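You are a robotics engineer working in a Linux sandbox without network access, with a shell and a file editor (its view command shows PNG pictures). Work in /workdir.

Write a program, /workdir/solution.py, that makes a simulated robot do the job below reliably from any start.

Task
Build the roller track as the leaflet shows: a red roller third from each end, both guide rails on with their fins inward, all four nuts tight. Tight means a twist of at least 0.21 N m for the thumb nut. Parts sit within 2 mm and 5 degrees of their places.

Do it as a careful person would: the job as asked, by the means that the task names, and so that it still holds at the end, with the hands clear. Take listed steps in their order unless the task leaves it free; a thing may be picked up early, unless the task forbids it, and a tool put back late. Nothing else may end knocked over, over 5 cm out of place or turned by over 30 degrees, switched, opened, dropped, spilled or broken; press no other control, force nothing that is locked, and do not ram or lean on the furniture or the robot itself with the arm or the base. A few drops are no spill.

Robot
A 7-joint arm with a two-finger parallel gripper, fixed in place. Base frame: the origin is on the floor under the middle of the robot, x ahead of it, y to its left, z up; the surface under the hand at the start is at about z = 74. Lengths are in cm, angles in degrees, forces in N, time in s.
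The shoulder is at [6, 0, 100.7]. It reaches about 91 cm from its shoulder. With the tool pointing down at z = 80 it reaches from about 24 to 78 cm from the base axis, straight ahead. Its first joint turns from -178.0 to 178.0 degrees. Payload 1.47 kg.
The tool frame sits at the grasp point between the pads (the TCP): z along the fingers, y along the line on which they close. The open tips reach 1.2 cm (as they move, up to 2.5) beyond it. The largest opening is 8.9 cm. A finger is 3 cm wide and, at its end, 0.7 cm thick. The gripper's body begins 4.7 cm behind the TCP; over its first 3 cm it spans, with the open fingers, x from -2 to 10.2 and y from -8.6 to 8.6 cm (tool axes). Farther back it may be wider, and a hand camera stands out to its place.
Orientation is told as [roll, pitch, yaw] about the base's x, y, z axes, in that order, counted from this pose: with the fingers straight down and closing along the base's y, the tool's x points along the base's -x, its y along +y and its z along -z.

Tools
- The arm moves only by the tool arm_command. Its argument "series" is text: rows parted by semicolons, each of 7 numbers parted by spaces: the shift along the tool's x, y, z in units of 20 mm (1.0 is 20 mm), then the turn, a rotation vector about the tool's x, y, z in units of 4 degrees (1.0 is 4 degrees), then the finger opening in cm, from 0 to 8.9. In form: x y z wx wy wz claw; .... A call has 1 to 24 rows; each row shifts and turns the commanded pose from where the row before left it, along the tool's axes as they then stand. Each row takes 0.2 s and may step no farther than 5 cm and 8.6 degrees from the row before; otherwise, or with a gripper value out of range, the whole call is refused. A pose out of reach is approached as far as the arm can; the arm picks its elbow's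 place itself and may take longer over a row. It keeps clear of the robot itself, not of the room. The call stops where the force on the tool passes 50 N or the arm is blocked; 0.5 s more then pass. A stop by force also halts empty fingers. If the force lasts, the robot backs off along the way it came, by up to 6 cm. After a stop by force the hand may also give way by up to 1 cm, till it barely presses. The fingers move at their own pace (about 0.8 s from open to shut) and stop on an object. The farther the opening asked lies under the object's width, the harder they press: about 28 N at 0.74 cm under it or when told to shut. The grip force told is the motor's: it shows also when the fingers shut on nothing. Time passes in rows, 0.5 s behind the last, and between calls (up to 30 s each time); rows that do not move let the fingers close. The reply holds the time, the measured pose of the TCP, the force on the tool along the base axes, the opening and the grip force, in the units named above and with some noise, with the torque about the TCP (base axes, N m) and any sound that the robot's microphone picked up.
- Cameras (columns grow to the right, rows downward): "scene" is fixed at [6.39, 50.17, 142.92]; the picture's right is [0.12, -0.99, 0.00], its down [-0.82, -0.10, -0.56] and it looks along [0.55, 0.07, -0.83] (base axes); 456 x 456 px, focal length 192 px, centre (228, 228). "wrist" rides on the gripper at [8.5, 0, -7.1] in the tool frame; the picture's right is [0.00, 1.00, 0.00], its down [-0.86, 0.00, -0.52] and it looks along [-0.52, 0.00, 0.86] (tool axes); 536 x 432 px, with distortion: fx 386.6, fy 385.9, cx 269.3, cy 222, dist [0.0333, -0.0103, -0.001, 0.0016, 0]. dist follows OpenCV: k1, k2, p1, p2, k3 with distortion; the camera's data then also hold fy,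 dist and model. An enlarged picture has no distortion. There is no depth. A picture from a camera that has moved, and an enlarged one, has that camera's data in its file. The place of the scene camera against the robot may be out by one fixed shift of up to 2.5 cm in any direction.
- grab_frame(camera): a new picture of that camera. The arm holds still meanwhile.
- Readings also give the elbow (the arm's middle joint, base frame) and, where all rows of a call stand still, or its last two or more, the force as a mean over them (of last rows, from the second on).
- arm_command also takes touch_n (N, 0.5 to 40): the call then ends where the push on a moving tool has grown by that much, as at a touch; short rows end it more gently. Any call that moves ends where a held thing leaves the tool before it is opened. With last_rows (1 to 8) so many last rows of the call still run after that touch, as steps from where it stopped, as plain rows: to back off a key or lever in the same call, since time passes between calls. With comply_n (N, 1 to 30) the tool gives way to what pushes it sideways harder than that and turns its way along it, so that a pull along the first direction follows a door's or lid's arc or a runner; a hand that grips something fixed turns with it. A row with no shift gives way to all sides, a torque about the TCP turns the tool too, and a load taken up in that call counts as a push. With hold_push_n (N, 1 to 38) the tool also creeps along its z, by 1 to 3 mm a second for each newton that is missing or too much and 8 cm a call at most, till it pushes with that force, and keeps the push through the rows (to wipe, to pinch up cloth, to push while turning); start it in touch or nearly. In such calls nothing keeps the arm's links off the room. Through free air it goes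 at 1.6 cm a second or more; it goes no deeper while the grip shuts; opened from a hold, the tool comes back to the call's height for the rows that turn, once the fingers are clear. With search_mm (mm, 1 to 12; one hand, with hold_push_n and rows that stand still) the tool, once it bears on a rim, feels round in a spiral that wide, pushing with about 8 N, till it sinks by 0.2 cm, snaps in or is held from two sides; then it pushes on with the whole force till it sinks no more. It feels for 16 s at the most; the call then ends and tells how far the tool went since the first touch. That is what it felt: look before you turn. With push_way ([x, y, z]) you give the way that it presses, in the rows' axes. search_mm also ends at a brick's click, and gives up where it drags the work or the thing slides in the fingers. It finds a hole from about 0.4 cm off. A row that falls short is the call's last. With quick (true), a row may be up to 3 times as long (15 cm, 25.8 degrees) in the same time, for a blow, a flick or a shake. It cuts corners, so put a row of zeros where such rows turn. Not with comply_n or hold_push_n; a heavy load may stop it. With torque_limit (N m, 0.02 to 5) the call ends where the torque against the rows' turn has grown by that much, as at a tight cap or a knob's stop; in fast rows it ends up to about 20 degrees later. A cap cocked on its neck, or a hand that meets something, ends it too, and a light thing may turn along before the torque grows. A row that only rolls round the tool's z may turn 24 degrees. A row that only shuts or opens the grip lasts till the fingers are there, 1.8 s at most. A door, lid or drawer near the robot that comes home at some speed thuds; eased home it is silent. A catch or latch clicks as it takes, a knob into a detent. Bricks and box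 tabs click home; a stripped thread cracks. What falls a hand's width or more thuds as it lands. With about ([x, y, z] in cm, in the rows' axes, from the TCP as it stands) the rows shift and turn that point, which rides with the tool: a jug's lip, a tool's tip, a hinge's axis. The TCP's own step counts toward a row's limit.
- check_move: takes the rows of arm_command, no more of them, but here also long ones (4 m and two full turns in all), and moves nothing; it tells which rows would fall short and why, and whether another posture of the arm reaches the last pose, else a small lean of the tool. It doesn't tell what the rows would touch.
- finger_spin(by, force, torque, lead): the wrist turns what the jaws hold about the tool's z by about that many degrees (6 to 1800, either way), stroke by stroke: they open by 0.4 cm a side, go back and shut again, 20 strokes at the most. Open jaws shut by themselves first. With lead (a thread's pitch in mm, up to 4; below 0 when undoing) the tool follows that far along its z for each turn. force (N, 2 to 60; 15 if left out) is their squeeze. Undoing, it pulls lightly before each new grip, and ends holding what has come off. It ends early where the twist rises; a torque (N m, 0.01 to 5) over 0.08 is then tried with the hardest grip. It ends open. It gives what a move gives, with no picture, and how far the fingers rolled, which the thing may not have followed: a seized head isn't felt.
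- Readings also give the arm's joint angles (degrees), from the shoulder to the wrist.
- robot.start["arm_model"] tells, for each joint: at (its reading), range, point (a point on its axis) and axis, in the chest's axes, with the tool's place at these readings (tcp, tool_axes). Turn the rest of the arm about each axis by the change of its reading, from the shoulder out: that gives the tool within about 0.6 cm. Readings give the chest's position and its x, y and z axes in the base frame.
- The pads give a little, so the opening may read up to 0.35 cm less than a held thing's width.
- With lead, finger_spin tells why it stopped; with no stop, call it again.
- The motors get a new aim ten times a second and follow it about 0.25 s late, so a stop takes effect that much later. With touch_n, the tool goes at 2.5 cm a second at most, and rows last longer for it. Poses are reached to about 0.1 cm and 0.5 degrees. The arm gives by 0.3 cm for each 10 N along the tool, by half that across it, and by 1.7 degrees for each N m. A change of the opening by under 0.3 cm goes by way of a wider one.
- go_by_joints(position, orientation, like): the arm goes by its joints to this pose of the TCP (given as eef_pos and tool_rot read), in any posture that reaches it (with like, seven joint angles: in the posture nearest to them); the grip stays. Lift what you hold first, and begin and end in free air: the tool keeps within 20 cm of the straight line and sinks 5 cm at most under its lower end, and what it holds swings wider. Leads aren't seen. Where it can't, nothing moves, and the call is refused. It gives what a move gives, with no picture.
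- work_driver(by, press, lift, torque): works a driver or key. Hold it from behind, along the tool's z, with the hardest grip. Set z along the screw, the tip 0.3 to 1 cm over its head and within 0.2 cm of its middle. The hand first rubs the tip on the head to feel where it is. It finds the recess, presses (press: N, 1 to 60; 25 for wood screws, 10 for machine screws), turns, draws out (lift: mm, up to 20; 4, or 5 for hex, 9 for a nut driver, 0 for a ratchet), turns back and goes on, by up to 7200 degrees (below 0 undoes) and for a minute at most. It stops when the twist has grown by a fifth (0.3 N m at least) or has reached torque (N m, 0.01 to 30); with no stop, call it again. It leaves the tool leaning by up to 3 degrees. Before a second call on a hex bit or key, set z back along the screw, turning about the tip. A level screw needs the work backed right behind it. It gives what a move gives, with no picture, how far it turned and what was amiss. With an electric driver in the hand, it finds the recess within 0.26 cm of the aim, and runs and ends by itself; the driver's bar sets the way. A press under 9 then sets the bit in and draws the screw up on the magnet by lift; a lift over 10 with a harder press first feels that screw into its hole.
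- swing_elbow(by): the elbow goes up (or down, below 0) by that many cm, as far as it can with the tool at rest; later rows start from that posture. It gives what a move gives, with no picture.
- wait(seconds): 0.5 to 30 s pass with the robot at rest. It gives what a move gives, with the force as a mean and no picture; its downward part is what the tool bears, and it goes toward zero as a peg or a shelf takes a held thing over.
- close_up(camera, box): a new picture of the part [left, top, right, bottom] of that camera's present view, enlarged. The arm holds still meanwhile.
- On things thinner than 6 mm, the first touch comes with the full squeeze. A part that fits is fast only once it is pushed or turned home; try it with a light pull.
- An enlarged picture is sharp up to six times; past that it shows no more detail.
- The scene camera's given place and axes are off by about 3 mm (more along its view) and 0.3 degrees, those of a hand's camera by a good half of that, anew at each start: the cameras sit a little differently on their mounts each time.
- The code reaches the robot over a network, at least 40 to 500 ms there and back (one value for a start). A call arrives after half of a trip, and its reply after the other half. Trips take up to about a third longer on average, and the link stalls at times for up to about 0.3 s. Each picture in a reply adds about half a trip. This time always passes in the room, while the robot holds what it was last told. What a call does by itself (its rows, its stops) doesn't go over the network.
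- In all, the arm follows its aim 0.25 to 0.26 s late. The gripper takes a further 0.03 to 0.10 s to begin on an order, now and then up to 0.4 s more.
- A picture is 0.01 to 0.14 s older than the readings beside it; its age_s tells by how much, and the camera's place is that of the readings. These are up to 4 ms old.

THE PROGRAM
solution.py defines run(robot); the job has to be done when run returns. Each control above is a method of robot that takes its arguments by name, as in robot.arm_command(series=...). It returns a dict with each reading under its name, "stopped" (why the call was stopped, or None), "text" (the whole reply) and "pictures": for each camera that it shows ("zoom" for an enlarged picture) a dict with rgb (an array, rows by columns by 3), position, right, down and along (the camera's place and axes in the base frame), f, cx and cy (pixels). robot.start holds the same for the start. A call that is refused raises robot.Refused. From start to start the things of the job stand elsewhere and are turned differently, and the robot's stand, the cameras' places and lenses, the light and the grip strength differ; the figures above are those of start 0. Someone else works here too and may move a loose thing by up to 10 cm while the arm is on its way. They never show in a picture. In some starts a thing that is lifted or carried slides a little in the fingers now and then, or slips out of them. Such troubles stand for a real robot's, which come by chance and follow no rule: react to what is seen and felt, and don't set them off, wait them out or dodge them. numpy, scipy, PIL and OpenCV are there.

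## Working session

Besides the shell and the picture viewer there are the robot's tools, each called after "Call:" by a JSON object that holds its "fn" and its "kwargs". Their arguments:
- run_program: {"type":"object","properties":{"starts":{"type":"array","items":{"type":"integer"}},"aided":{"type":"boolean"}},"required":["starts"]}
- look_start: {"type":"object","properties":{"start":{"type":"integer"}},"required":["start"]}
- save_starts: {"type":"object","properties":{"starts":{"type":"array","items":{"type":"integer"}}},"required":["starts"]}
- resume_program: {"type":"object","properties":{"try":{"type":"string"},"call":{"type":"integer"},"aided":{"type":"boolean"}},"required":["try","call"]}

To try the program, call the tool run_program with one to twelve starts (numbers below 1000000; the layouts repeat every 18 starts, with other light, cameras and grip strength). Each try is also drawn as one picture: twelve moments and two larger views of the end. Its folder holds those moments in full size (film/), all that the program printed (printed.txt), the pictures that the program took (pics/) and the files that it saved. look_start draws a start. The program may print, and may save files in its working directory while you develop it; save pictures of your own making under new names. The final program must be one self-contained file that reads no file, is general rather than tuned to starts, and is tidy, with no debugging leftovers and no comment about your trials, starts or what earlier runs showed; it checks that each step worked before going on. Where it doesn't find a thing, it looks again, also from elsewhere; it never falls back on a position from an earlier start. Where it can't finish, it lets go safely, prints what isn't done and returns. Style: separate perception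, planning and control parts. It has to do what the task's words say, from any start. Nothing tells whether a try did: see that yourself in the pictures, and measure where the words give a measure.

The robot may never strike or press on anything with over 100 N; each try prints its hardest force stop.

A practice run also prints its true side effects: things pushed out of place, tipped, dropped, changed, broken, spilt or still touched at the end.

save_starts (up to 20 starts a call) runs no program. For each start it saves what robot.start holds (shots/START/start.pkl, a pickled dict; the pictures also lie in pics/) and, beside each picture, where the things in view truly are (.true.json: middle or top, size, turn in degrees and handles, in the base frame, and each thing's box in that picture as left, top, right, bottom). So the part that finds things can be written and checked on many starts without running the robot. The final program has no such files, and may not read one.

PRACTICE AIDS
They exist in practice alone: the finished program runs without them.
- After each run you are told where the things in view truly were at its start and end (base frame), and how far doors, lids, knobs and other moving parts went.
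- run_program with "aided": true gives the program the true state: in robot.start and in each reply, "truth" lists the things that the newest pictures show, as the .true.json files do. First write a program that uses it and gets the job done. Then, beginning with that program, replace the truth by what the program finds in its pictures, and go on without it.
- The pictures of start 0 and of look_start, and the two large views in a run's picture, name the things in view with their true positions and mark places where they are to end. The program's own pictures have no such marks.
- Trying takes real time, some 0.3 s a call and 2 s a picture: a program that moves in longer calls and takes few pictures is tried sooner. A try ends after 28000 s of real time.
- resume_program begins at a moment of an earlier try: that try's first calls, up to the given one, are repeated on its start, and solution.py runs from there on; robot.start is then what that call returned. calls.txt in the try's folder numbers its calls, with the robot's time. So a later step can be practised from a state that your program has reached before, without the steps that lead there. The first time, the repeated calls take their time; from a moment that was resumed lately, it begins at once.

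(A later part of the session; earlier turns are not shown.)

```bash
cd /workdir/dev; cat src/p1_base.py; cat src/p3_plan.py
```

```text
"""Builds the roller track: red rollers, black rollers, guide rails, thumb nuts.

Lengths are in cm, angles in degrees, forces in N.  A pose is a 4 x 4 matrix.
Every part has its own axes: x along its length, z up.
"""
import re
from collections import namedtuple
from functools import lru_cache
from itertools import chain, permutations, product

import cv2
import numpy as np
from scipy import fft
from scipy.spatial.transform import Rotation

# =============================================================================
# Dimensions
# =============================================================================

BENCH_Z = 74.0                     # first guess; measured along with the frame

# Frame: origin on the bench under its middle.
FRAME_HALF_LENGTH = 15.8
FRAME_TOP = 3.6
FRAME_FLOOR = 0.4
COMB_INNER, COMB_OUTER = 5.8, 6.5
WALL_INNER, WALL_OUTER = 6.75, 8.0
SLOT_PITCH = 2.6
SLOT_X = (np.arange(10) - 4.5) * SLOT_PITCH
SLOT_HALF_MOUTH = 0.64
RED_SLOTS = (2, 7)
SEAT_Z = 2.8                       # axis of a roller that lies in its slots
STUD_X, STUD_Y, STUD_TOP = 14.5, 7.3, 5.0

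# Roller: origin in its middle.
ROLLER_RADIUS = 0.7
ROLLER_HALF_BODY = 5.65
ROLLER_HALF_LENGTH = 6.45
ROLLER_CHAMFER = 0.15
PIN_RADIUS = 0.3
REST_Z = 1.6                       # axis of a roller that lies in a rest

# Rail: origin on the underside, midway between the holes; the fin is at +y.
RAIL_HALF_LENGTH = 15.8
RAIL_BACK, RAIL_FRONT = -0.9, 1.5
RAIL_THICKNESS = 0.45
RAIL_HOLE_RADIUS = 0.36
FIN_Y, FIN_THICKNESS = 1.1, 0.7
FIN_FACES = (FIN_Y - FIN_THICKNESS / 2, FIN_Y + FIN_THICKNESS / 2)
FIN_TOP = 2.3
FIN_HALF_FOOT, FIN_HALF_TOP = 11.45, 9.9

# Thumb nut: a knurled head on a collar; origin in the middle of the collar's underside.
NUT_RADIUS = 1.4
NUT_HEIGHT = 1.4
NUT_HOLE_RADIUS = 0.34
COLLAR_RADIUS, COLLAR_HEIGHT = 0.8, 0.52
NUT_HEAD = np.array([0, 0, (COLLAR_HEIGHT + NUT_HEIGHT) / 2])
THREAD_PITCH_MM = 1.0
ON_STUD = 0.66                     # how high above its place a nut is with the stud's tip in its hole

# Leaflet: a leaning board; origin in the middle of its foot, y towards its back.
LEAFLET_HALF_WIDTH, LEAFLET_HEIGHT, LEAFLET_LEAN = 21.0, 30.0, 27.0

# Hand.
OPEN = 8.9
FINGER_HALF_WIDTH = 1.5
FINGER_THICKNESS = 0.7
TIP = 2.5                          # how far nearly shut fingers reach past the TCP
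HAND_DOWN = np.diag([-1.0, 1.0, -1.0])


# =============================================================================
# Geometry
# =============================================================================

def pose(position=(0, 0, 0), rotation=np.eye(3)):
    matrix = np.eye(4)
    matrix[:3, :3], matrix[:3, 3] = rotation, position
    return matrix


def turn(axis, degrees):
    return Rotation.from_euler(axis, degrees, degrees=True).as_matrix()


def flat_pose(x, y, z, yaw):
    return pose((x, y, z), turn("z", yaw))


def small_pose(vector):
    """The pose of a shift (three numbers) and a rotation vector (three more)."""
    return pose(vector[:3], Rotation.from_rotvec(vector[3:], degrees=True).as_matrix())


def shifted(matrix, shift):
    """The pose moved along the base's axes."""
    return pose(shift) @ matrix


def raised(matrix, height):
    return shifted(matrix, (0, 0, height))


def swung(matrix, degrees):
    """The pose turned round the upright through its origin."""
    return pose(matrix[:3, 3], turn("z", degrees) @ matrix[:3, :3])


def apply(matrix, points):
    return np.asarray(points, float) @ matrix[:3, :3].T + matrix[:3, 3]


def inverse(matrix):
    return pose(-matrix[:3, :3].T @ matrix[:3, 3], matrix[:3, :3].T)


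def rotation_vector(rotation):
    return Rotation.from_matrix(rotation).as_rotvec(degrees=True)


def between(a, b, share):
    """The pose that lies that share of the way from a to b."""
    spin = share * rotation_vector(a[:3, :3].T @ b[:3, :3])
    return shifted(a @ small_pose(np.r_[0, 0, 0, spin]), share * (b[:3, 3] - a[:3, 3]))


def heading(vector):
    return np.degrees(np.arctan2(vector[1], vector[0]))


def wrap(degrees, period=360.0):
    return (degrees + period / 2) % period - period / 2


def spacing(a, b):
    """The level distance between two poses."""
    return np.linalg.norm(a[:2, 3] - b[:2, 3])


def box(xs, ys, zs):
    return np.array([(x, y, z) for x in xs for y in ys for z in zs], float)


def ring(radius, count=48):
    angles = np.arange(count) * 2 * np.pi / count
    return radius * np.c_[np.cos(angles), np.sin(angles)]


def turned(profile, axis):
    """Points on a solid of revolution, given (place along the axis, radius) pairs."""
    return np.vstack([np.insert(ring(radius, 32), axis, place, axis=1) for place, radius in profile])


def tilt(matrix):
    """How far the pose's z axis is from upright."""
    return np.degrees(np.arccos(np.clip(matrix[2, 2], -1, 1)))


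class Block:
    """A placed box, grown all round by `rounding`."""

    def __init__(self, placement, xs, ys, zs, rounding=0.0):
        self.low, self.high = np.sort([xs, ys, zs], axis=1).T
        self.local, self.rounding = inverse(placement), rounding
        self.heights = apply(placement, box(xs, ys, zs))[:, 2]

    def distance(self, points):
        local = apply(self.local, points)
        beyond = np.maximum(self.low - local, local - self.high)
        return np.linalg.norm(np.maximum(beyond, 0), axis=-1) + np.minimum(beyond.max(axis=-1), 0) - self.rounding

    def top_near(self, points, margin):
        """The block's top for points that lie within the margin of it as seen from above, and 0 for the rest."""
        levels = np.linspace(self.heights.min(), self.heights.max(), 3)
        near = np.min([self.distance(points * (1, 1, 0) + (0, 0, z)) for z in levels], axis=0) < margin
        return near * (self.heights.max() + self.rounding)

    def hides(self, points, eye):
        local = apply(self.local, points)
        way = apply(self.local, eye) - local + 1e-9
        first, last = (self.low - local) / way, (self.high - local) / way
        return np.minimum(first, last).max(axis=-1).clip(0.005) < np.maximum(first, last).min(axis=-1).clip(None, 1)


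PADS = pose((0, 0, TIP - 0.6))      # where the fingers bear on what they hold, in the tool's axes


def tip_reach(gap):
    """How far the fingertips reach past the TCP at this opening."""
    return np.interp(gap, [0, 3.6, 5.0, 7.0, OPEN], [TIP, TIP - 0.03, 2.3, 1.85, 1.23])


def finger_solids(gap):
    """Convex pieces that enclose both fingers, in the tool's axes."""
    tip, solids = tip_reach(gap), []
    for side in (-1, 1):
        face = side * gap / 2
        solids += [box((-FINGER_HALF_WIDTH, FINGER_HALF_WIDTH), (face, face + side * FINGER_THICKNESS), (tip, tip - 3.9)),
                   box((-0.9, 0.9), (face + side * 0.3, face + side * 1.4), (tip - 1.3, tip - 4.5)),
                   box((-1.2, 1.2), (face + side * 0.3, face + side * 2.0), (tip - 3.4, tip - 5.5))]
    return solids


# =============================================================================
# Planning
# =============================================================================

SHOULDER = np.array([6.0, 0.0, 100.7])
WRIST_BACK, WRIST_ASIDE = 24.7, 7.6        # from the TCP to the wrist's middle joint
UPPER_ARM, FOREARM, FOREARM_KINK = 29.8, 35.1, 12.75
SAFE_HEIGHT = 10.5                 # of the TCP above the bench, at which the fingers clear all the work
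CLUTTER_HEIGHT = 2.4               # of rests and loose parts
LEANS = range(-20, 61, 5)          # of the hand at the bench; beyond these the camera or the wrist would touch
MOST_TWIST = 135                   # of the hand against the arm

FLOOR_GAP = 0.25                   # fingertips above what lies under them
FIN_GRIP_X = 8.0                   # near enough to the rail's end for the camera to see the hole
RIGHTING_LEANS = (48, 41, 34)      # of the hand that lets go of a fallen rail, which then tips onto its plate

Grasp = namedtuple("Grasp", "tool opening cost release", defaults=[None])
Grasp.__doc__ = "How to take a part; `release` is the hand's lean to put it down with, if it cannot go on to its place."
Drag = namedtuple("Drag", "tool shift")


def places(frame):
    """The places to fill, stage by stage, in the leaflet's order."""
    def slots(kind, indices):
        return [Place(kind, frame @ flat_pose(SLOT_X[i], 0, SEAT_Z, 90), f"{kind.name} in slot {i + 1}") for i in indices]

    sides = {"near": -1, "far": 1}
    black = sorted(set(range(len(SLOT_X))) - set(RED_SLOTS), key=lambda i: abs(SLOT_X[i]))
    return [slots(RED_ROLLER, RED_SLOTS), slots(BLACK_ROLLER, black),
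            [Place(RAIL, frame @ flat_pose(0, side * STUD_Y, FRAME_TOP, 90 + 90 * side), f"{name} guide rail")
             for name, side in sides.items()],
            [Place(NUT, frame @ flat_pose(end * STUD_X, side * STUD_Y, FRAME_TOP + RAIL_THICKNESS, 0), f"{name} {hand} nut")
             for name, side in sides.items() for hand, end in (("left", -1), ("right", 1))]]


# ---- What the arm can do -----------------------------------------------------

def hand_rotation(camera_heading, lean=0.0):
    """The hand with its camera on the side of that heading, and its fingers leaning out towards it."""
    return turn("z", camera_heading + 180) @ turn("y", lean) @ HAND_DOWN


def bearing(point):
    return heading(point[:2] - SHOULDER[:2])


def lean_of(tool):
    return 180 - tilt(tool)


def twist(tool):
    """How far the camera's side of the hand is turned from pointing away from the robot."""
    return wrap(heading(tool[:3, 0]) - bearing(tool[:3, 3]))


def strain(tool):
    """A cost for the arm's posture: high with the wrist straight, infinite out of reach or with the wrist too low."""
    along = tool[:3, 2]
    wrist = tool[:3, 3] - WRIST_BACK * along - SHOULDER
    aside = wrist - along * (wrist @ along)
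    wrist = wrist - WRIST_ASIDE * aside / np.linalg.norm(aside)
    stretch = np.linalg.norm(wrist)
    hanging = lean_of(tool) > 52 and abs(twist(tool)) < 28 and tool[2, 3] < BENCH_Z + SAFE_HEIGHT
    if not 14 < stretch < 63.3 or abs(twist(tool)) > MOST_TWIST or hanging:
        return np.inf
    droop = np.degrees(np.arccos((FOREARM ** 2 + stretch ** 2 - UPPER_ARM ** 2) / (2 * FOREARM * stretch))
                       - np.arcsin(wrist[2] / stretch)) + FOREARM_KINK
    forearm = turn("z", heading(wrist)) @ turn("y", droop)[:, 0]
    bend = np.degrees(np.arccos(np.clip(forearm @ along, -1, 1)))
    return max(0, 20 - bend) / 20 + (twist(tool) / 180) ** 2 + max(0, lean_of(tool) - 45) * max(0, 65 - abs(twist(tool))) / 400


def upright_posture(azimuth):
    return [azimuth, -20, 0, 120, 0, 50, 0]


def filled_box(solid, step):
    low, high = solid.min(axis=0), solid.max(axis=0)
    return box(*(np.linspace(a, b, int(np.ceil((b - a) / step)) + 1) for a, b in zip(low, high)))


@lru_cache(maxsize=None)
def hand_points(gap):
    """Points that fill the fingers, and points that fill the rest of the hand with its camera."""
    half = max(5.5, 4.15 + gap / 2)
    body = [box((-2, 2), (-half, half), (-4.7, -8)), box((-2, 10.2), (-5, 5), (-4.7, -12)),
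            box((-4.5, 4.5), (-6, 6), (-8, -26))]
    return (np.vstack([filled_box(solid, 0.5) for solid in finger_solids(gap)]),
            np.vstack([filled_box(solid, 2.0) for solid in body]))


def room(points, blocks):
    """The least distance between the points and the blocks."""
    middle = points.mean(axis=0)
    radius = np.linalg.norm(points - middle, axis=1).max()
    return min([block.distance(points).min() for block in blocks if block.distance(middle) < radius + 3], default=3.0)


def hand_room(tool, gap, blocks):
    fingers, body = (apply(tool, points) for points in hand_points(gap))
    return min(room(fingers, blocks), room(body, blocks) - 0.8)


def turning(start, goal):
    """How far the hand turns round the upright between two poses, by the way that does not wind up the wrist."""
    return twist(goal) - twist(start) + bearing(goal[:3, 3]) - bearing(start[:3, 3])


def route(start, goal, gap, scene):
    """Poses that lead to the goal above the work, clear of the leaflet, and without winding up the wrist."""
    safe = scene.bench + SAFE_HEIGHT
    first, last = (raised(end, max(0, safe - end[2, 3])) for end in (start, goal))
    shares = np.linspace(0, 1, 9)[1:-1]
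    clearances = [hand_room(between(first, last, share), gap, scene.board()) for share in shares]
    ends = min(hand_room(end, gap, scene.board()) for end in (first, last))
    if abs(turning(start, goal)) < 150 and min(clearances) > min(ends - 0.2, 1.5):
        return [first, last, goal]
    above = np.r_[scene.frame[:2, 3], max(first[2, 3], last[2, 3])]
    return [first, pose(above, hand_rotation(bearing(above) + (twist(start) + twist(goal)) / 2)), last, goal]


def level_path(start, goal, corners):
    """Poses, a short step apart, that lead by way of the corners from one pose to above the other."""
    spots = np.array([start[:3, 3], *corners, goal[:3, 3]])
    runs = np.cumsum(np.r_[0, np.linalg.norm(np.diff(spots[:, :2], axis=0), axis=1) + 1e-6])
    spin = turning(start, goal)
    unturned = swung(goal, -spin)
    angle = abs(spin) + np.linalg.norm(rotation_vector(start[:3, :3].T @ unturned[:3, :3]))
    return [pose([np.interp(share * runs[-1], runs, spots[:, axis]) for axis in (0, 1)] + [start[2, 3]],
                 swung(between(start, unturned, share), share * spin)[:3, :3])
            for share in np.linspace(0, 1, int(max(runs[-1] / 2, angle / 5)) + 2)]


def carrying_route(start, goal, kind, held, scene):
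    """Poses that take a part to above the goal, low over what lies under it, and a nut round the rollers."""
    corners = apply(scene.frame, box((-19, 19), (-11.5, 11.5), (0,)))
    detours = [[], [scene.frame[:3, 3]], [apply(scene.frame, (0, -9, 0))]]
    if kind is NUT:
        detours += [[corner] for corner in corners] + list(permutations(corners, 2))
    load = apply(held, filled_box(np.vstack(kind.solids + kind.covers), 1.0))

    def board_room(tool):
        tool = raised(tool, 3)
        return min(hand_room(tool, kind.width, scene.board()), room(apply(tool, load), scene.board()))

    def cost(path):
        exposure = sum(scene.over_frame(tool[:3, 3]) for tool in path) if kind is NUT else 0
        return len(path) + 3 * exposure + 1000 * max(0, needed - min(map(board_room, path[1::2])))

    needed = min(1.7, board_room(start), board_room(goal)) - 0.4
    path = min((level_path(start, goal, detour) for detour in detours), key=cost)
    points = np.vstack([load, *(filled_box(solid, 1.0) for solid in finger_solids(kind.width)), hand_points(kind.width)[1]])
    blocks, lifts = scene.work(), []
    for tool in path:
        placed = apply(tool, points)
        placed = placed[placed[:, 2] < placed[:, 2].min() + 6]
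        tops = np.max([block.top_near(placed, 1.5) for block in blocks], axis=0).clip(scene.bench + CLUTTER_HEIGHT)
        lifts.append(np.max(tops + kind.headroom - placed[:, 2]))
    path = [raised(tool, max(lifts[max(0, index - 1):index + 2])) for index, tool in enumerate(path)]
< truncated lines 364-417 >
...0, 0, 34), (0, -3, 0, -8, 27),
                                                (2, 0, -80, 0, 34))]


def lookouts(frame):
    """Poses that show the bench round the frame: first the likely places, then nearer and wider ones."""
    middle = bearing(frame[:3, 3])
    return ([survey_pose(middle + swing) for swing in (0, 34, -34)]
            + [survey_pose(middle + swing, 42, 5) for swing in (-40, 0, 40)]
            + [survey_pose(middle + swing, 58, 30) for swing in (45, 15, -15, -45)])


def overview(frame, mount):
    """A pose that shows all the places."""
    return camera_aimed_at(apply(frame, (0, -1.5, FRAME_TOP)), 36, hand_rotation(heading(frame[:3, 1]), 25), mount)


def mismatch(part, place):
    """How far the part would have to be turned round the upright."""
    return abs(wrap(heading(part.pose[:3, 0]) - heading(place.pose[:3, 0])))


def troubles(part, failed):
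    """How many of the failed tool poses were at this part."""
    return sum(part.kind.blocks(part.pose)[0].distance((tool @ PADS)[:3, 3]) < 2 for tool in failed)


def choose_part(place, scene, failed):
    """A part that lies on the work, or else one that suits the place, is surely seen and has given no trouble."""
    def cost(part):
        if part.kind is NUT:
            effort = spacing(part.pose, place.pose)
        elif part.kind is RAIL:
            effort = mismatch(part, place) / 6 + 60 * (tilt(part.pose) > 35) - 25 * (part.pose[2, 3] - scene.bench)
        else:
            ends = apply(inverse(scene.frame), [part.pose[:3, 3], place.pose[:3, 3]])[:, 0]
            effort = spacing(part.pose, scene.frame) + 30 * (ends.prod() < 0)
        effort -= 100 * scene.over_frame(part.pose[:3, 3])
        return effort + (40 if part.kind is RAIL else 100) * (1 - part.sureness) + 20 * troubles(part, failed)

    return min(scene.loose(place.kind), key=cost, default=None)


# ---- How to take hold --------------------------------------------------------

def above_floor(tool, gap, floor):
    """The pose, raised if need be till its fingers end at the height `floor`."""
    return raised(tool, max(0, floor - apply(tool, finger_corners(gap))[:, 2].min()))


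def finger_corners(gap):
    return np.vstack(finger_solids(gap))


def at_tip(point, rotation, x=0.0):
    """The tool pose that brings the end of the shut fingers, `x` off their middle, to the point."""
    return pose(point - rotation @ (x, 0, TIP), rotation)


def along_part(part, end):
    """The hand upright over the part, with its camera towards that end."""
    return part.pose[:3, :3] @ hand_rotation(90 - 90 * end)


def roller_grasps(part, scene):
    for end, shift, lean, opening, depth in product((1, -1), (0, 1.5, -1.5, 3, -3), (0, 15, 30), (2.4, 1.9), (0.6, 0.3, 0.15)):
        rotation = along_part(part, end) @ turn("y", lean)
        tool = at_tip(apply(part.pose, (end * shift, 0, -depth)), rotation)
        cost = abs(shift) / 2 + lean / 10 + (2.4 - opening) + 5 * (0.6 - depth)
        yield Grasp(above_floor(tool, opening, scene.bench + 0.15), opening, cost)


def rail_grasps(part, scene):
    return chain(fin_grasps(part) if tilt(part.pose) < 60 else (), plate_grasps(part) if tilt(part.pose) > 35 else ())


def fin_grasps(part):
    for end, lean, play in product((1, -1), (0, 6, -6, 12, -12, 18, -18), (0.6, 0.3)):
        opening = FIN_THICKNESS + 2 * play + round(1.6 * abs(np.sin(np.radians(lean))), 1)
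        spot = apply(part.pose, (end * FIN_GRIP_X, FIN_Y, RAIL_THICKNESS + FLOOR_GAP))
        tool = at_tip(spot, along_part(part, end) @ turn("x", lean))
        yield Grasp(above_floor(tool, opening, spot[2]), opening, abs(lean) / 6 + 0.6 - play)


def plate_grasps(part):
    """A rail that has fallen over is taken by the upper edge of its plate; on the fin's side only its ends are bare."""
    up = np.sign(part.pose[2, 1])
    edge, runs = (RAIL_FRONT, (-13.4, 13.4)) if up > 0 else (RAIL_BACK, (0, -6, 6, -13.4, 13.4))
    for run, end, lean, play in product(runs, (1, -1), range(-42, 43, 6), (0.5, 0.3)):
        rotation = part.pose[:3, :3] @ turn("x", -90 * up) @ hand_rotation(90 - 90 * end) @ turn("x", lean)
        tool = at_tip(apply(part.pose, (run, edge - up * 0.65, RAIL_THICKNESS / 2)) + 0.65 * rotation[:, 2], rotation)
        opening = RAIL_THICKNESS + 2 * play + round(1.3 * abs(np.sin(np.radians(lean))), 1)
        cost = 6 + abs(run) / 10 + (lean / 20) ** 2 + (lean_of(tool) / 25) ** 2 + 0.5 - play
        yield Grasp(above_floor(tool, opening, RAIL.underside(part.pose) + FLOOR_GAP), opening, cost, RIGHTING_LEANS[0])


@lru_cache(maxsize=None)
def nut_pinch(*states):
    """Where in the tool's axes to have a nut's head, and how far inside the pads that is.

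    The states are pairs of the hand's lean and the nut's slant, at which the fingers must clear what the nut rests on.
    """
    xs, depths = np.linspace(-FINGER_HALF_WIDTH, FINGER_HALF_WIDTH, 61), []
    for lean, slant in states:
        height = -NUT.underside(NUT.centred(np.zeros(3), turn("y", slant))) - (FLOOR_GAP if slant == lean == 0 else 0.16)
        corner = (FINGER_HALF_WIDTH + np.sign(lean) * xs) * abs(np.sin(np.radians(lean)))
        depths.append((height - corner) / np.cos(np.radians(lean)))
    depths = np.min(depths, axis=0)
    holds = np.minimum(depths, FINGER_HALF_WIDTH - np.abs(xs))
    best = np.argmax(holds - 0.01 * np.abs(xs))
    return np.array([xs[best], 0, TIP - depths[best]]), holds[best]


def nut_moves(slant, sense):
    """Leans at which to take and to release a nut, with the slant that this leaves and a cost.

    Leaning the hand farther out turns the nut towards upright if `sense` is 1, and away from it if that is -1.  An
    upside-down nut goes on its edge first.  A nut that is let go nearly upright or on edge falls the rest of the way.
    """
    for lean, (goal, slack) in product(LEANS, ((0, 20), (90, 10), (180, 0))):
        release = int(np.clip(lean + sense * (slant - goal), LEANS[0], LEANS[-1]))
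        left = slant - sense * (release - lean)
        if goal < slant + 45 and abs(left - goal) <= slack:
            yield lean, release, left, 3 + goal / 6 + (abs(lean) + abs(release)) / 16 + abs(left - goal) / 8


def nut_grasps(part, scene):
    middle, slant = apply(part.pose, NUT_HEAD), int(round(tilt(part.pose)))
    if slant % 180:
        ways = [(heading(part.pose[:3, 2]), 1), (heading(part.pose[:3, 2]) + 180, -1)]
    else:
        ways = [(bearing(middle) + swing, -1) for swing in range(-120, 121, 10)]
    for way, sense in ways:
        for lean, release, left, cost in nut_moves(slant, sense):
            head, hold = nut_pinch((lean, slant), (release, left))
            rotation = hand_rotation(way, lean)
            if slant == lean == 0:
                cost, release = 0, None
            for play in (0.55, 0.3) * int(hold > 0.1):
                yield Grasp(pose(middle - rotation @ head, rotation), 2 * (NUT_RADIUS + play),
                            cost + (0.55 - play) + 4 * max(0, 0.5 - hold), release)


GRASPS = {RED_ROLLER: roller_grasps, BLACK_ROLLER: roller_grasps, RAIL: rail_grasps, NUT: nut_grasps}


def hover(tool, scene):
    return raised(tool, max(6.0, scene.bench + SAFE_HEIGHT - tool[2, 3]))


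def bench_room(tool, gap, bare, scene):
    """The room on the bench round the part of the fingers that is as low as loose things are."""
    fingers = apply(tool, hand_points(gap)[0])
    return bare(fingers[fingers[:, 2] < max(scene.bench + 2, fingers[:, 2].min() + 0.1)]).min()


def choose_grasp(part, scene, blocks, bare=None, failed=(), least=0.1):
    """The easiest grasp with room for the hand, unlike the failed ones.

    `bare` tells the room on the bench.  It can be misled by marks and shadows, so it rules a grasp out only where the
    part has given trouble.
    """
    best, wary = Grasp(None, None, np.inf), least > 0.1 or troubles(part, failed)
    for grasp in sorted(GRASPS[part.kind](part, scene), key=lambda grasp: grasp.cost):
        if grasp.cost >= best.cost:
            break
        repeats = sum((grasp.tool[:3, 1] @ tool[:3, 1]) ** 2 for tool in failed if spacing(tool, grasp.tool) < 1.2)
        cost = grasp.cost + strain(grasp.tool) + strain(hover(grasp.tool, scene)) + 2 * repeats
        if cost >= best.cost or repeats > 2.5:
            continue
        space = hand_room(grasp.tool, grasp.opening, blocks)
        seen = space if bare is None or space < least else min(space, bench_room(grasp.tool, grasp.opening, bare, scene))
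        cost += 3 * max(0, 0.7 - seen)
        if cost < best.cost and (seen if wary else space) >= least:
            best = grasp._replace(cost=cost)
    return best if best.tool is not None else None


def pressing_poses(part):
    """Upright poses in which the shut fingers rest on the part: on an upright rail, behind its fin or beyond it."""
    if part.kind is RAIL and tilt(part.pose) > 35:
        spots = [max(box((x,), (RAIL_BACK, RAIL_FRONT), (0, RAIL_THICKNESS)), key=part.pose[2, :3].dot) for x in (0, -4, 4)]
    elif part.kind is RAIL:
        spots = [(x, y, RAIL_THICKNESS) for x, y in ((0, -0.68), (-13.2, 0.3), (13.2, 0.3), (-13.2, 0.9), (13.2, 0.9))]
    else:
        spots = [(0, 0, NUT_HEIGHT if part.kind is NUT else ROLLER_RADIUS)]
    for spot, swing in product(spots, range(0, 360, 180 if part.kind is RAIL else 45)):
        yield at_tip(apply(part.pose, spot), hand_rotation(heading(part.pose[:3, 0]) + swing))


def choose_drag(part, scene, failed, bare=None):
    """The shortest slide under the fingertips that takes the part to where it can be grasped."""
    blocks = scene.obstacles(but=part)
    body = filled_box(part.kind.solids[0], 0.7)
    spine = np.linspace(*part.kind.ends[[0, -1]], 12)

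    def leeway(step):
        placement = shifted(part.pose, step)
        seen = np.inf if bare is None else bare(apply(placement, spine)).min() - part.kind.half_size[1] / 2
        return min(0.35, room(apply(placement, body), blocks), seen)

    tools = [tool for tool in pressing_poses(part)
             if strain(tool) + strain(hover(tool, scene)) < np.inf and hand_room(tool, 0, blocks) > 0.05]
    tools.sort(key=lambda tool: sum(spacing(tool, other) < 1.5 for other in failed))
    for length, swing in product((1, 1.5, 2, 3, 4, 6, 8, 11), (90, -90, 45, -45, 135, -135, 0, 180)):
        shift = turn("z", heading(part.pose[:3, 0]) + swing) @ (length, 0, 0)
        steps = [shift * share for share in np.linspace(0, 1, int(length) + 2)]
        moved = part._replace(pose=shifted(part.pose, shift))
        if min(map(leeway, steps)) < leeway(steps[0]) - 0.05 or not choose_grasp(moved, scene, blocks, bare, failed, 0.6):
            continue
        for tool in tools:
            if all(hand_room(stop, 0, blocks) > 0.05 and strain(stop) < np.inf
                   for stop in (shifted(tool, step) for step in steps)):
                return Drag(tool, shift)
    return None if bare is None else choose_drag(part, scene, failed)


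def brushing_shift(rail, failed):
    """The slide that takes off what lies on a rail: away from its fin first, then to and fro."""
    return turn("z", heading(rail.pose[:3, 0]) + 90 + 180 * troubles(rail, failed)) @ (3.5, 0, 0)


def easier(part, grasp, scene, blocks):
    """Whether a nut that has been put down at its pose can be taken upright, or else more easily than by this grasp."""
    middle, slant = apply(part.pose, NUT_HEAD), 90 * round(tilt(part.pose) / 90)
    if slant == 0:
        beyond = middle + turn("z", bearing(middle)) @ (1.0, 0, -1)
        return strain(hover(at_tip(beyond, hand_rotation(bearing(middle))), scene)) < np.inf
    settled = NUT.resting(np.r_[middle[:2], scene.bench], turn("z", heading(part.pose[:3, 2])) @ turn("y", slant))
    following = choose_grasp(part._replace(pose=settled), scene, blocks, least=0.8)
    return following is not None and following.cost < min(grasp.cost - 2, slant / 6)


def choose_resting_place(part, grasp, scene, bare):
    """The pose in which to put a nut down beside the frame, so that the next grasp is an easier one."""
    blocks, held, options = scene.obstacles(but=part), inverse(grasp.tool) @ part.pose, []
    for x, y in product(range(-18, 19, 3), (-12, 12, 13.5, 15)):
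        spot = apply(scene.frame, (x, y, 0))
        space = min(bare(spot[None])[0], room(spot[None] + (0, 0, 0.5), blocks) + 1.5)
        for swing in range(-120, 121, 15) if space > 2.6 else ():
            placement = NUT.resting(spot, hand_rotation(bearing(spot) + swing, grasp.release) @ held[:3, :3])
            tool = placement @ inverse(held)
            cost = strain(tool) + strain(hover(tool, scene)) + max(0, 4.5 - space) + spacing(tool, grasp.tool) / 20
            options.append((cost + (y < 0), placement, tool))
    for cost, placement, tool in sorted(options, key=lambda option: option[0]):
        if cost < np.inf and hand_room(tool, grasp.opening, blocks) > 1 and bench_room(tool, grasp.opening, bare, scene) > 0.7 \
                and easier(part._replace(pose=placement), grasp, scene, blocks):
            return placement
    return None


def choose_righting_place(part, grasp, scene):
    """The pose in which to stand a fallen rail on the rollers, leaning towards upright, and the way that it will tip."""
    up, blocks = np.sign(part.pose[2, 1]), scene.obstacles(but=part)
    held = squared_up(FALLEN_RAIL, inverse(grasp.tool) @ part.pose)

    def option(yaw, y, lean):
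        along = (scene.frame @ flat_pose(0, 0, 0, yaw))[:3, :3]
        placement = RAIL.resting(apply(scene.frame, (0, y, FRAME_TOP)), along @ turn("x", up * (90 - lean)))
        tool = placement @ inverse(held)
        cost = strain(tool) + strain(hover(tool, scene)) + abs(turning(grasp.tool, tool)) / 90 + abs(y) / 4 + up * lean / 10
        return cost if hand_room(raised(tool, 0.15), grasp.opening, blocks) > 0.1 else np.inf, placement, up * along[:, 1]

    options = (option(*choice) for choice in product((0, 180), (0, -2, 2, -3.5, 3.5), RIGHTING_LEANS))
    cost, placement, way = min(options, key=lambda result: result[0])
    return (placement, way) if cost < np.inf else None


# ---- How to put down ---------------------------------------------------------

def on_stud(part, place):
    """Whether a nut lies level on the place's stud; with the stud in its hole, it looks alike either way up."""
    return part.kind is NUT and abs(part.pose[2, 2]) > 0.94 and spacing(part.pose, place.pose) < 0.4


def placing_pose(place, held, tool):
    """The tool pose that brings a part, held at `held` in the tool's axes, to the place."""
    if place.kind is NUT:
        rotation = hand_rotation(bearing(place.pose[:3, 3]))
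        return pose(place.pose[:3, 3] - rotation @ held[:3, 3], rotation)
    options = [place.pose @ flat_pose(0, 0, 0, yaw) @ inverse(held) for yaw in ((0, 180) if place.kind in ROLLERS else (0,))]
    return min(options, key=lambda option: abs(twist(option)) + 0.01 * abs(twist(option) - twist(tool)))
```

```bash
cd /workdir; for d in runs/028_start*; do echo == $d; cat $d/printed.txt | cut -c1-200; done
```

```text
== runs/028_start100
0 60 c x0 -0.11 [0.01, 0.02, 0.67] -> [-0.06, 0.08, 0.66] [0.5, 2.4, 3.4]  FAST [-0.06, 0.08, 0.66] [0.6, 0.6, 0.1] gap 2.8
     undone loose [-0.03, -0.03, 1.42] 70
0 120 c x0 -0.05 [0.05, 0.06, 0.68] -> [0.02, 0.15, 0.65] [1.5, 0.9, 3.1]  FAST [0.01, 0.14, 0.65] [2.0, 2.2, -0.8] gap 2.8
     undone loose [-0.01, 0.03, 1.34] 10
0 120 p x0 -0.05 [0.01, 0.02, 0.72] -> [-0.03, 0.18, 0.69] [1.2, 3.1, 1.7]  FAST [-0.03, 0.18, 0.69] [1.8, 3.2, -0.8] gap 2.8
     undone loose [0.05, -0.04, 1.43] 10
0 0 p x0 0.03 [0.02, 0.03, 0.74] -> [0.02, 0.03, 0.74] [1.3, 1.9, -0.5] stopped in row 9: the force on the tool changed by as much as was asked; the commanded pose now lies on the row's line, as far a
     undone loose [0.02, -0.08, 1.5] 130
0.08 130 c x0 0.05 [0.03, 0.11, 0.76] -> [0.07, 0.1, 0.74] [-0.7, -0.7, 1.9]  FAST [0.07, 0.1, 0.74] [0.4, -1.3, -1.0] gap 2.8
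     undone loose [0.0, 0.06, 1.52] 0
0.08 130 p x0 0.06 [0.01, 0.03, 0.79] -> [-0.02, 0.15, 0.75] [5.0, 1.5, 3.0]  FAST [-0.01, 0.16, 0.75] [4.3, 2.0, -0.8] gap 2.72
     undone FAST [0.02, 0.03, 0.76] 0
     undone FAST [-0.07, -0.06, 1.01] 130
     undone loose [-0.07, -0.13, 1.69] 130
0.08 130 c x0 0.49 [0.02, -0.07, 1.29] -> [0.18, -0.09, 0.99] [-2.8, -2.3, 2.5]  FAST [0.18, -0.1, 0.99] [0.2, -0.9, -0.7] gap 2.73
     undone loose [0.1, -0.06, 1.79] 0
0.08 130 p x0 0.66 [0.03, 0.13, 1.27] -> [0.06, 0.07, 1.03] [0.8, -3.2, 2.9]  FAST [0.06, 0.06, 1.04] [0.5, -1.0, -0.1] gap 2.73
     undone loose [0.01, 0.08, 1.76] 0
0.13 130 c x0 0.92 [0.08, -0.03, 1.36] -> [0.23, -0.11, 1.08] [-1.2, -1.6, 4.2]  FAST [0.23, -0.11, 1.09] [-0.9, -1.9, -0.5] gap 2.73
     undone loose [0.06, -0.05, 1.76] 0
0.13 130 p x0 1.05 [0.08, -0.13, 1.39] -> [0.23, -0.18, 1.11] [4.1, 1.0, -2.0]  FAST [0.23, -0.18, 1.11] [2.8, 0.6, 0.9] gap 2.69
     undone loose [0.1, -0.2, 1.84] -1
setback the part is not where it should be in the fingers
0.13 130 p x0 0.03 [0.02, 0.05, 0.66] -> [0.02, 0.13, 0.63] [-1.3, 2.5, 3.5]  FAST [0.02, 0.12, 0.63] [0.0, 1.0, 0.2] gap 2.71
     undone loose [0.06, 0.1, 1.36] 0
0.18 130 c x0 0.01 [0.06, -0.19, 0.96] -> [-0.01, 0.19, 0.64] [0.8, 1.3, 2.3]  FAST [-0.01, 0.19, 0.64] [2.5, 2.9, 0.1] gap 2.71
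     undone loose [-0.08, 0.14, 1.43] 0
0.18 130 p x0 0.07 [0.01, 0.05, 0.68] -> [-0.01, 0.17, 0.66] [2.5, -1.9, 3.5]  FAST [-0.01, 0.17, 0.66] [3.8, 0.0, 0.2] gap 2.71
     undone loose [-0.13, 0.01, 1.3] 0
0.18 130 c x0 0.11 [0.03, 0.06, 0.72] -> [0.01, 0.15, 0.68] [-0.1, 1.7, 3.1]  FAST [0.01, 0.15, 0.68] [0.7, 1.1, 0.1] gap 2.67
     undone loose [-0.03, 0.17, 1.35] 0
0.18 130 p x0 0.16 [0.05, 0.09, 0.74] -> [0.02, 0.13, 0.69] [2.9, -1.3, 3.3]  FAST [0.02, 0.13, 0.69] [3.7, -0.6, -0.1] gap 2.7
     undone loose [-0.24, 0.02, 1.45] 0
0.25 130 c x0 0.16 [0.17, -0.18, 1.03] -> [0.03, 0.15, 0.72] [2.9, 2.6, 1.3]  FAST [0.03, 0.15, 0.72] [1.1, 0.2, -0.1] gap 2.64
     undone loose [0.03, 0.11, 1.5] 0
0.25 130 p x0 0.20 [0.17, 0.09, 0.97] -> [0.05, 0.1, 0.73] [-3.7, 0.4, 1.9]  FAST [0.05, 0.09, 0.73] [-3.3, 1.8, -0.1] gap 2.73
     undone loose [0.2, 0.22, 1.43] 0
0.25 130 c x0 0.19 [-0.19, -0.16, 1.1] -> [-0.24, -0.08, 1.08] [1.6, 0.0, 2.3]  loose [-0.26, -0.18, 1.61] [1.3, -0.3, -0.3] gap 2.73
0.25 130 p x0 0.19 [0.12, 0.24, 0.99] -> [0.11, 0.04, 0.74] [-4.9, -1.2, 4.0]  FAST [0.11, 0.04, 0.74] [-4.5, -0.4, -2.2] gap 2.73
     undone loose [0.16, 0.11, 1.45] 0
Not done: red roller in slot 3, red roller in slot 8, black roller in slot 5, black roller in slot 6, black roller in slot 4, black roller in slot 7, black roller in slot 2, black roller in slot 9, bl
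== runs/028_start103
0 60 c x0 -0.06 [-0.11, -0.06, 0.64] -> [-0.13, -0.03, 0.62] [0.4, 2.7, 3.6]  FAST [-0.13, -0.03, 0.63] [0.4, 2.1, 0.2] gap 2.81
     undone loose [-0.07, -0.15, 1.43] 70
0 120 c x0 0.06 [-0.05, 0.07, 0.67] -> [-0.03, -0.05, 0.63] [-1.4, -1.0, 3.6]  FAST [-0.03, -0.06, 0.64] [-0.1, -1.5, -0.3] gap 2.78
     undone loose [-0.09, 0.0, 1.28] 10
0 120 p x0 0.06 [-0.06, 0.07, 0.69] -> [-0.05, -0.05, 0.65] [-2.7, -1.6, 3.2]  FAST [-0.04, -0.05, 0.65] [-2.0, -1.2, -1.4] gap 2.78
     undone loose [-0.02, 0.02, 1.32] 10
0 0 p x0 0.05 [-0.07, 0.01, 0.73] -> [-0.07, 0.01, 0.73] [-0.6, 0.7, -0.3] stopped in row 7: the force on the tool changed by as much as was asked; the commanded pose now lies on the row's line, as fa
     undone loose [-0.05, -0.13, 1.42] 130
0.08 130 c x0 0.08 [-0.06, 0.07, 0.72] -> [-0.05, -0.06, 0.67] [-1.4, -0.1, 2.7]  FAST [-0.05, -0.07, 0.68] [-2.4, 0.1, -1.1] gap 2.78
     undone loose [0.03, 0.04, 1.41] 0
0.08 130 p x0 0.21 [-0.03, 0.06, 0.73] -> [-0.02, -0.07, 0.67] [-4.9, -3.4, 3.9]  FAST [-0.03, -0.07, 0.67] [-3.5, -1.5, -1.2] gap 2.71
     undone FAST [-0.05, 0.07, 0.72] 0
     undone loose [-0.15, 0.1, 1.5] 130
0.08 130 c x0 -0.06 [-0.08, -0.1, 0.47] -> [-0.11, 0.07, 0.43] [1.9, 0.9, 3.4]  FAST [-0.1, 0.07, 0.43] [0.6, 1.3, -0.1] gap 2.69
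     undone loose [-0.03, -0.12, 1.15] 0
0.08 130 p x0 -0.10 [-0.02, 0.01, 0.69] -> [-0.12, 0.06, 0.43] [-1.1, 1.4, 3.7]  FAST [-0.13, 0.06, 0.43] [0.3, 1.7, 0.1] gap 2.69
     undone loose [-0.01, -0.1, 1.15] 0
0.13 130 c x0 -0.16 [-0.12, 0.01, 0.66] -> [-0.12, 0.07, 0.4] [3.9, 1.3, 1.6]  FAST [-0.12, 0.07, 0.4] [0.4, -0.4, 0.9] gap 2.69
     undone loose [-0.1, -0.01, 1.11] 0
0.13 130 p x0 -0.23 [-0.24, 0.07, 0.75] -> [-0.13, 0.13, 0.43] [2.1, -0.6, 2.2]  FAST [-0.13, 0.13, 0.43] [4.1, 0.1, 0.2] gap 2.72
     undone loose [-0.21, -0.01, 1.17] 0
0.13 130 c x0 -0.21 [0.07, -0.11, 0.67] -> [-0.12, 0.09, 0.41] [0.6, 2.0, 3.9]  FAST [-0.12, 0.1, 0.41] [4.6, 2.1, 1.3] gap 2.72
     undone loose [-0.2, -0.11, 1.23] 0
0.13 130 p x0 -0.23 [-0.14, 0.19, 0.76] -> [-0.14, 0.1, 0.43] [-1.3, 0.1, 2.4]  FAST [-0.14, 0.1, 0.43] [0.2, 1.0, -1.1] gap 2.72
     undone loose [-0.02, 0.16, 1.13] 0
0.18 130 c x0 -0.26 [-0.11, -0.16, 0.44] -> [-0.14, 0.13, 0.41] [2.2, 2.0, 2.0]  FAST [-0.14, 0.14, 0.41] [2.5, 2.9, 0.3] gap 2.72
     undone loose [-0.19, 0.0, 1.19] 0
0.18 130 p x0 -0.26 [-0.05, 0.17, 0.76] -> [-0.13, 0.09, 0.43] [-4.8, 1.0, -0.5]  FAST [-0.13, 0.09, 0.43] [-1.4, 0.6, -1.8] gap 2.72
     undone loose [0.11, 0.13, 1.06] 0
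0.18 130 c x0 -0.32 [-0.04, 0.18, 0.76] -> [-0.17, 0.15, 0.43] [-2.8, 0.5, -1.6]  loose [-0.11, 0.21, 1.33] [0.6, 0.2, 0.5] gap 2.72
0.18 130 p x0 -0.32 [-0.09, -0.19, 0.65] -> [-0.13, 0.13, 0.41] [-1.5, 2.8, 1.6]  FAST [-0.13, 0.12, 0.4] [1.9, 3.4, -0.5] gap 2.68
     undone loose [0.13, -0.04, 1.07] 0
0.25 130 c x0 -0.33 [0.22, 0.06, 0.75] -> [0.29, 0.09, 0.74] [0.9, 0.7, 2.9]  loose [0.3, 0.0, 1.35] [0.0, 0.5, 0.4] gap 2.68
0.25 130 p x0 -0.34 [0.32, 0.07, 0.74] -> [0.34, 0.13, 0.74] [0.0, -0.3, 2.5]  loose [0.28, 0.06, 1.34] [1.0, -0.4, -0.2] gap 2.68
0.25 130 c x0 -0.35 [0.07, -0.31, 0.74] -> [-0.13, 0.14, 0.4] [0.7, 2.2, 3.7]  FAST [-0.14, 0.14, 0.4] [4.3, 2.5, -0.5] gap 2.73
     undone loose [-0.23, -0.01, 1.06] 0
0.25 130 p x0 -0.37 [0.13, -0.26, 0.72] -> [0.11, -0.23, 0.73] [-0.7, -0.4, 3.5]  loose [0.16, -0.2, 1.31] [-0.2, -0.2, -0.3] gap 2.73
Not done: red roller in slot 3, red roller in slot 8, black roller in slot 5, black roller in slot 6, black roller in slot 4, black roller in slot 7, black roller in slot 2, black roller in slot 9, bl
== runs/028_start110
0 60 c x0 -0.21 [-0.1, -0.06, 0.66] -> [-0.08, -0.04, 0.63] [-0.1, 2.2, 2.9]  FAST [-0.08, -0.04, 0.63] [1.0, 0.9, 0.2] gap 2.72
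     undone loose [-0.01, -0.04, 1.33] 70
0 120 c x0 -0.13 [-0.05, 0.04, 0.67] -> [-0.03, -0.11, 0.63] [0.8, -1.5, 0.6]  FAST [-0.03, -0.11, 0.63] [-0.8, -0.7, -1.5] gap 2.72
     undone loose [0.06, 0.03, 1.44] 10
0 120 p x0 -0.10 [-0.04, 0.05, 0.7] -> [-0.04, -0.15, 0.67] [-5.9, 0.7, 3.0]  FAST [-0.03, -0.14, 0.67] [-3.5, -1.4, -0.8] gap 2.72
     undone loose [-0.09, 0.11, 1.46] 10
0 0 p x0 -0.11 [-0.04, 0.06, 0.69] -> [-0.04, 0.06, 0.69] [0.2, 0.4, 0.3] stopped in row 7: the force on the tool changed by as much as was asked; the commanded pose now lies on the row's line, as far
     undone loose [-0.04, 0.03, 1.43] 130
0.08 130 c x0 -0.07 [-0.04, 0.07, 0.72] -> [-0.03, -0.14, 0.69] [-1.0, 0.4, 3.0]  FAST [-0.03, -0.13, 0.69] [-1.4, -0.9, -0.9] gap 2.72
     undone loose [-0.02, -0.11, 1.42] 0
0.08 130 p x0 0.03 [-0.04, 0.1, 0.76] -> [-0.02, -0.17, 0.73] [-3.2, 1.3, 2.3]  FAST [-0.02, -0.17, 0.73] [-4.4, 2.4, 0.0] gap 2.72
     undone FAST [-0.03, 0.08, 0.76] 0
     undone loose [0.14, 0.16, 1.52] 130
0.08 130 c x0 0.06 [-0.03, 0.09, 0.76] -> [-0.01, -0.2, 0.76] [-1.5, -0.2, 3.6]  FAST [-0.01, -0.2, 0.76] [-0.6, -0.1, -1.2] gap 2.72
     undone loose [-0.07, -0.1, 1.4] 0
0.08 130 p x0 0.16 [0.09, -0.14, 1.1] -> [-0.02, -0.2, 0.78] [-1.7, 1.9, 4.1]  FAST [-0.02, -0.2, 0.78] [-0.9, 1.3, -2.2] gap 2.72
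     undone loose [-0.05, -0.1, 1.42] 0
0.13 130 c x0 0.24 [-0.07, -0.06, 1.13] -> [0.02, -0.21, 0.8] [-2.4, 0.9, 2.8]  FAST [0.02, -0.21, 0.8] [-2.9, 3.5, -0.4] gap 2.72
     undone loose [0.06, -0.19, 1.5] 0
0.13 130 p x0 0.30 [-0.09, 0.02, 1.09] -> [0.01, -0.23, 0.84] [-2.3, -2.9, 2.6]  FAST [0.01, -0.24, 0.84] [-1.5, -1.6, 0.2] gap 2.72
     undone loose [-0.13, -0.05, 1.61] 0
0.13 130 c x0 0.40 [0.02, 0.18, 0.88] -> [0.03, -0.28, 0.85] [-2.9, 1.2, 2.2]  FAST [0.03, -0.28, 0.85] [-0.5, 0.3, -0.8] gap 2.72
     undone loose [0.11, -0.16, 1.58] 0
0.13 130 p x0 0.46 [0.04, -0.1, 1.21] -> [0.01, -0.26, 0.87] [-4.3, 1.9, 3.8]  FAST [0.01, -0.27, 0.86] [-2.8, 0.3, 3.3] gap 2.68
     undone loose [0.09, -0.09, 1.62] 0
0.18 130 c x0 0.62 [0.03, 0.19, 1.0] -> [0.05, -0.27, 0.95] [-6.6, 2.7, 2.8]  FAST [0.05, -0.28, 0.95] [0.3, 1.1, -0.3] gap 2.68
     undone FAST [-0.05, -0.05, 1.21] 0
     undone loose [0.05, -0.18, 1.8] 131
0.18 130 p x0 1.05 [0.03, 0.2, 1.11] -> [0.03, -0.32, 1.06] [-5.3, -0.6, 3.3]  FAST [0.03, -0.31, 1.06] [-3.2, 0.6, 0.6] gap 2.73
     undone FAST [0.05, 0.21, 1.11] 0
     undone loose [0.12, 0.01, 1.88] 131
0.18 130 c x0 1.29 [0.16, 0.02, 1.41] -> [0.1, -0.46, 1.12] [-3.9, 3.1, 3.2]  FAST [0.1, -0.46, 1.12] [-3.2, 2.1, 1.7] gap 2.73
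     undone FAST [0.06, 0.14, 1.34] 0
     undone loose [0.07, 0.24, 2.11] 131
0.18 130 p x0 1.42 [-0.26, -0.12, 1.44] -> [-0.12, -0.32, 1.35] [0.3, 0.1, 1.3]  FAST [0.04, -0.29, 1.33] [0.5, -2.8, 0.2] gap 2.73
     undone loose [-0.26, -0.24, 2.02] 0
setback the part is not where it should be in the fingers
0.25 130 p x0 -0.11 [0.27, -0.16, 0.92] -> [0.26, -0.18, 0.91] [0.3, -0.2, 3.1]  loose [0.34, -0.11, 1.5] [0.6, 0.4, -0.1] gap 2.8
0.25 130 c x0 -0.14 [0.12, 0.25, 0.92] -> [0.13, 0.22, 0.92] [0.3, -0.5, 2.6]  loose [0.09, 0.23, 1.46] [0.1, 0.3, -1.4] gap 2.8
0.25 130 p x0 -0.10 [-0.0, 0.22, 0.9] -> [-0.05, -0.1, 0.61] [-4.6, 2.7, 2.6]  FAST [-0.05, -0.1, 0.61] [-2.2, 1.8, -1.0] gap 2.8
     undone loose [-0.01, 0.08, 1.31] 0
Not done: red roller in slot 3, red roller in slot 8, black roller in slot 5, black roller in slot 6, black roller in slot 4, black roller in slot 7, black roller in slot 2, black roller in slot 9, bl
== runs/028_start115
Stopped: there is no free spot for the nut
Not done: red roller in slot 3, red roller in slot 8, black roller in slot 5, black roller in slot 6, black roller in slot 4, black roller in slot 7, black roller in slot 2, black roller in slot 9, bl
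```

```bash
cd /workdir; grep -h '^0 0 p' runs/028_start*/printed.txt | cut -c190-600; cd dev; sed -n 160,218p src/p3_plan.py
```

```text
e, as far along as the tool got FAST [0.02, -0.02, 0.75] [0.0, 0.6, -0.3] gap 2.8
line, as far along as the tool got FAST [-0.04, 0.01, 0.78] [0.3, 0.3, -0.2] gap 2.78
ine, as far along as the tool got FAST [-0.01, 0.05, 0.72] [0.4, 0.7, 0.9] gap 2.72
        lifts.append(np.max(tops + kind.headroom - placed[:, 2]))
    path = [raised(tool, max(lifts[max(0, index - 1):index + 2])) for index, tool in enumerate(path)]
    return path[:1] + path


# ---- Where to look from ------------------------------------------------------

def camera_aimed_at(point, distance, rotation, mount):
    """The tool pose that puts the point in the middle of the picture."""
    return pose(point - rotation @ apply(mount, (0, 0, distance)), rotation)


def survey_pose(azimuth, radius=47, lean=38):
    return pose(SHOULDER + turn("z", azimuth) @ (radius, 0, 12), hand_rotation(azimuth, lean))


def viewpoint(point, distance, mount, scene, lean=22, swing=0):
    """A pose that shows the point from about that distance, lean and side, as the arm and the leaflet allow."""
    def cost(option):
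        tool, other_lean = option
        return strain(tool) + abs(other_lean - lean) / 60 + max(0, 2 - hand_room(tool, OPEN, scene.board()))

    options = [(camera_aimed_at(point, distance, hand_rotation(bearing(point) + swing, other), mount), other)
               for other in range(-8, 65, 6)]
    return min(options, key=cost)[0]


def side_viewpoints(part, mount, scene):
    """Two poses that show a part closely from sides as far apart as the arm and the leaflet allow."""
    middle, tools = apply(part.pose, part.kind.centre), []
    for side in (-1, 1):
        options = (camera_aimed_at(middle, 0.7 * part.kind.viewing_distance, hand_rotation(bearing(middle) + side * swing, lean), mount)
                   for lean, swing in product((0, 20, 40, 55), (80, 55, 30)))
        tools += [tool for tool in options if strain(tool) < np.inf and hand_room(tool, OPEN, scene.obstacles()) > 1][:1]
    return tools


def margin_viewpoints(frame, mount):
    """Poses that show the bench behind the frame and in front of it."""
    return [camera_aimed_at(apply(frame, (0, y, 0)), 38, hand_rotation(heading(frame[:3, 1]), lean), mount)
            for y, lean in ((12, 30), (-8, 15))]


def frame_viewpoints(frame, mount):
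    """Poses that show the frame from sides far enough apart to tell the error of the camera's mount."""
    ahead = heading(frame[:3, 1])
    return [camera_aimed_at(apply(frame, (x, y, FRAME_TOP)), distance, hand_rotation(ahead + swing, lean), mount)
            for x, y, swing, lean, distance in ((0, 3, 0, 25, 32), (0, 3, 80, 0, 28), (-11, 3, 0, 0, 18),
                                                (11, 3, 0, 0, 18), (0, 3, -80, 0, 28))]


def inspection_viewpoints(frame, mount):
    """Poses that show what lies on the frame: from above, from both ends and from behind."""
    ahead = heading(frame[:3, 1])
    return [camera_aimed_at(apply(frame, (x, y, FRAME_TOP)), distance, hand_rotation(ahead + swing, lean), mount)
            for x, y, swing, lean, distance in ((0, -1.5, 0, 25, 36), (-2, 0, 80, 0, 34), (0, -3, 0, -8, 27),
                                                (2, 0, -80, 0, 34))]
```

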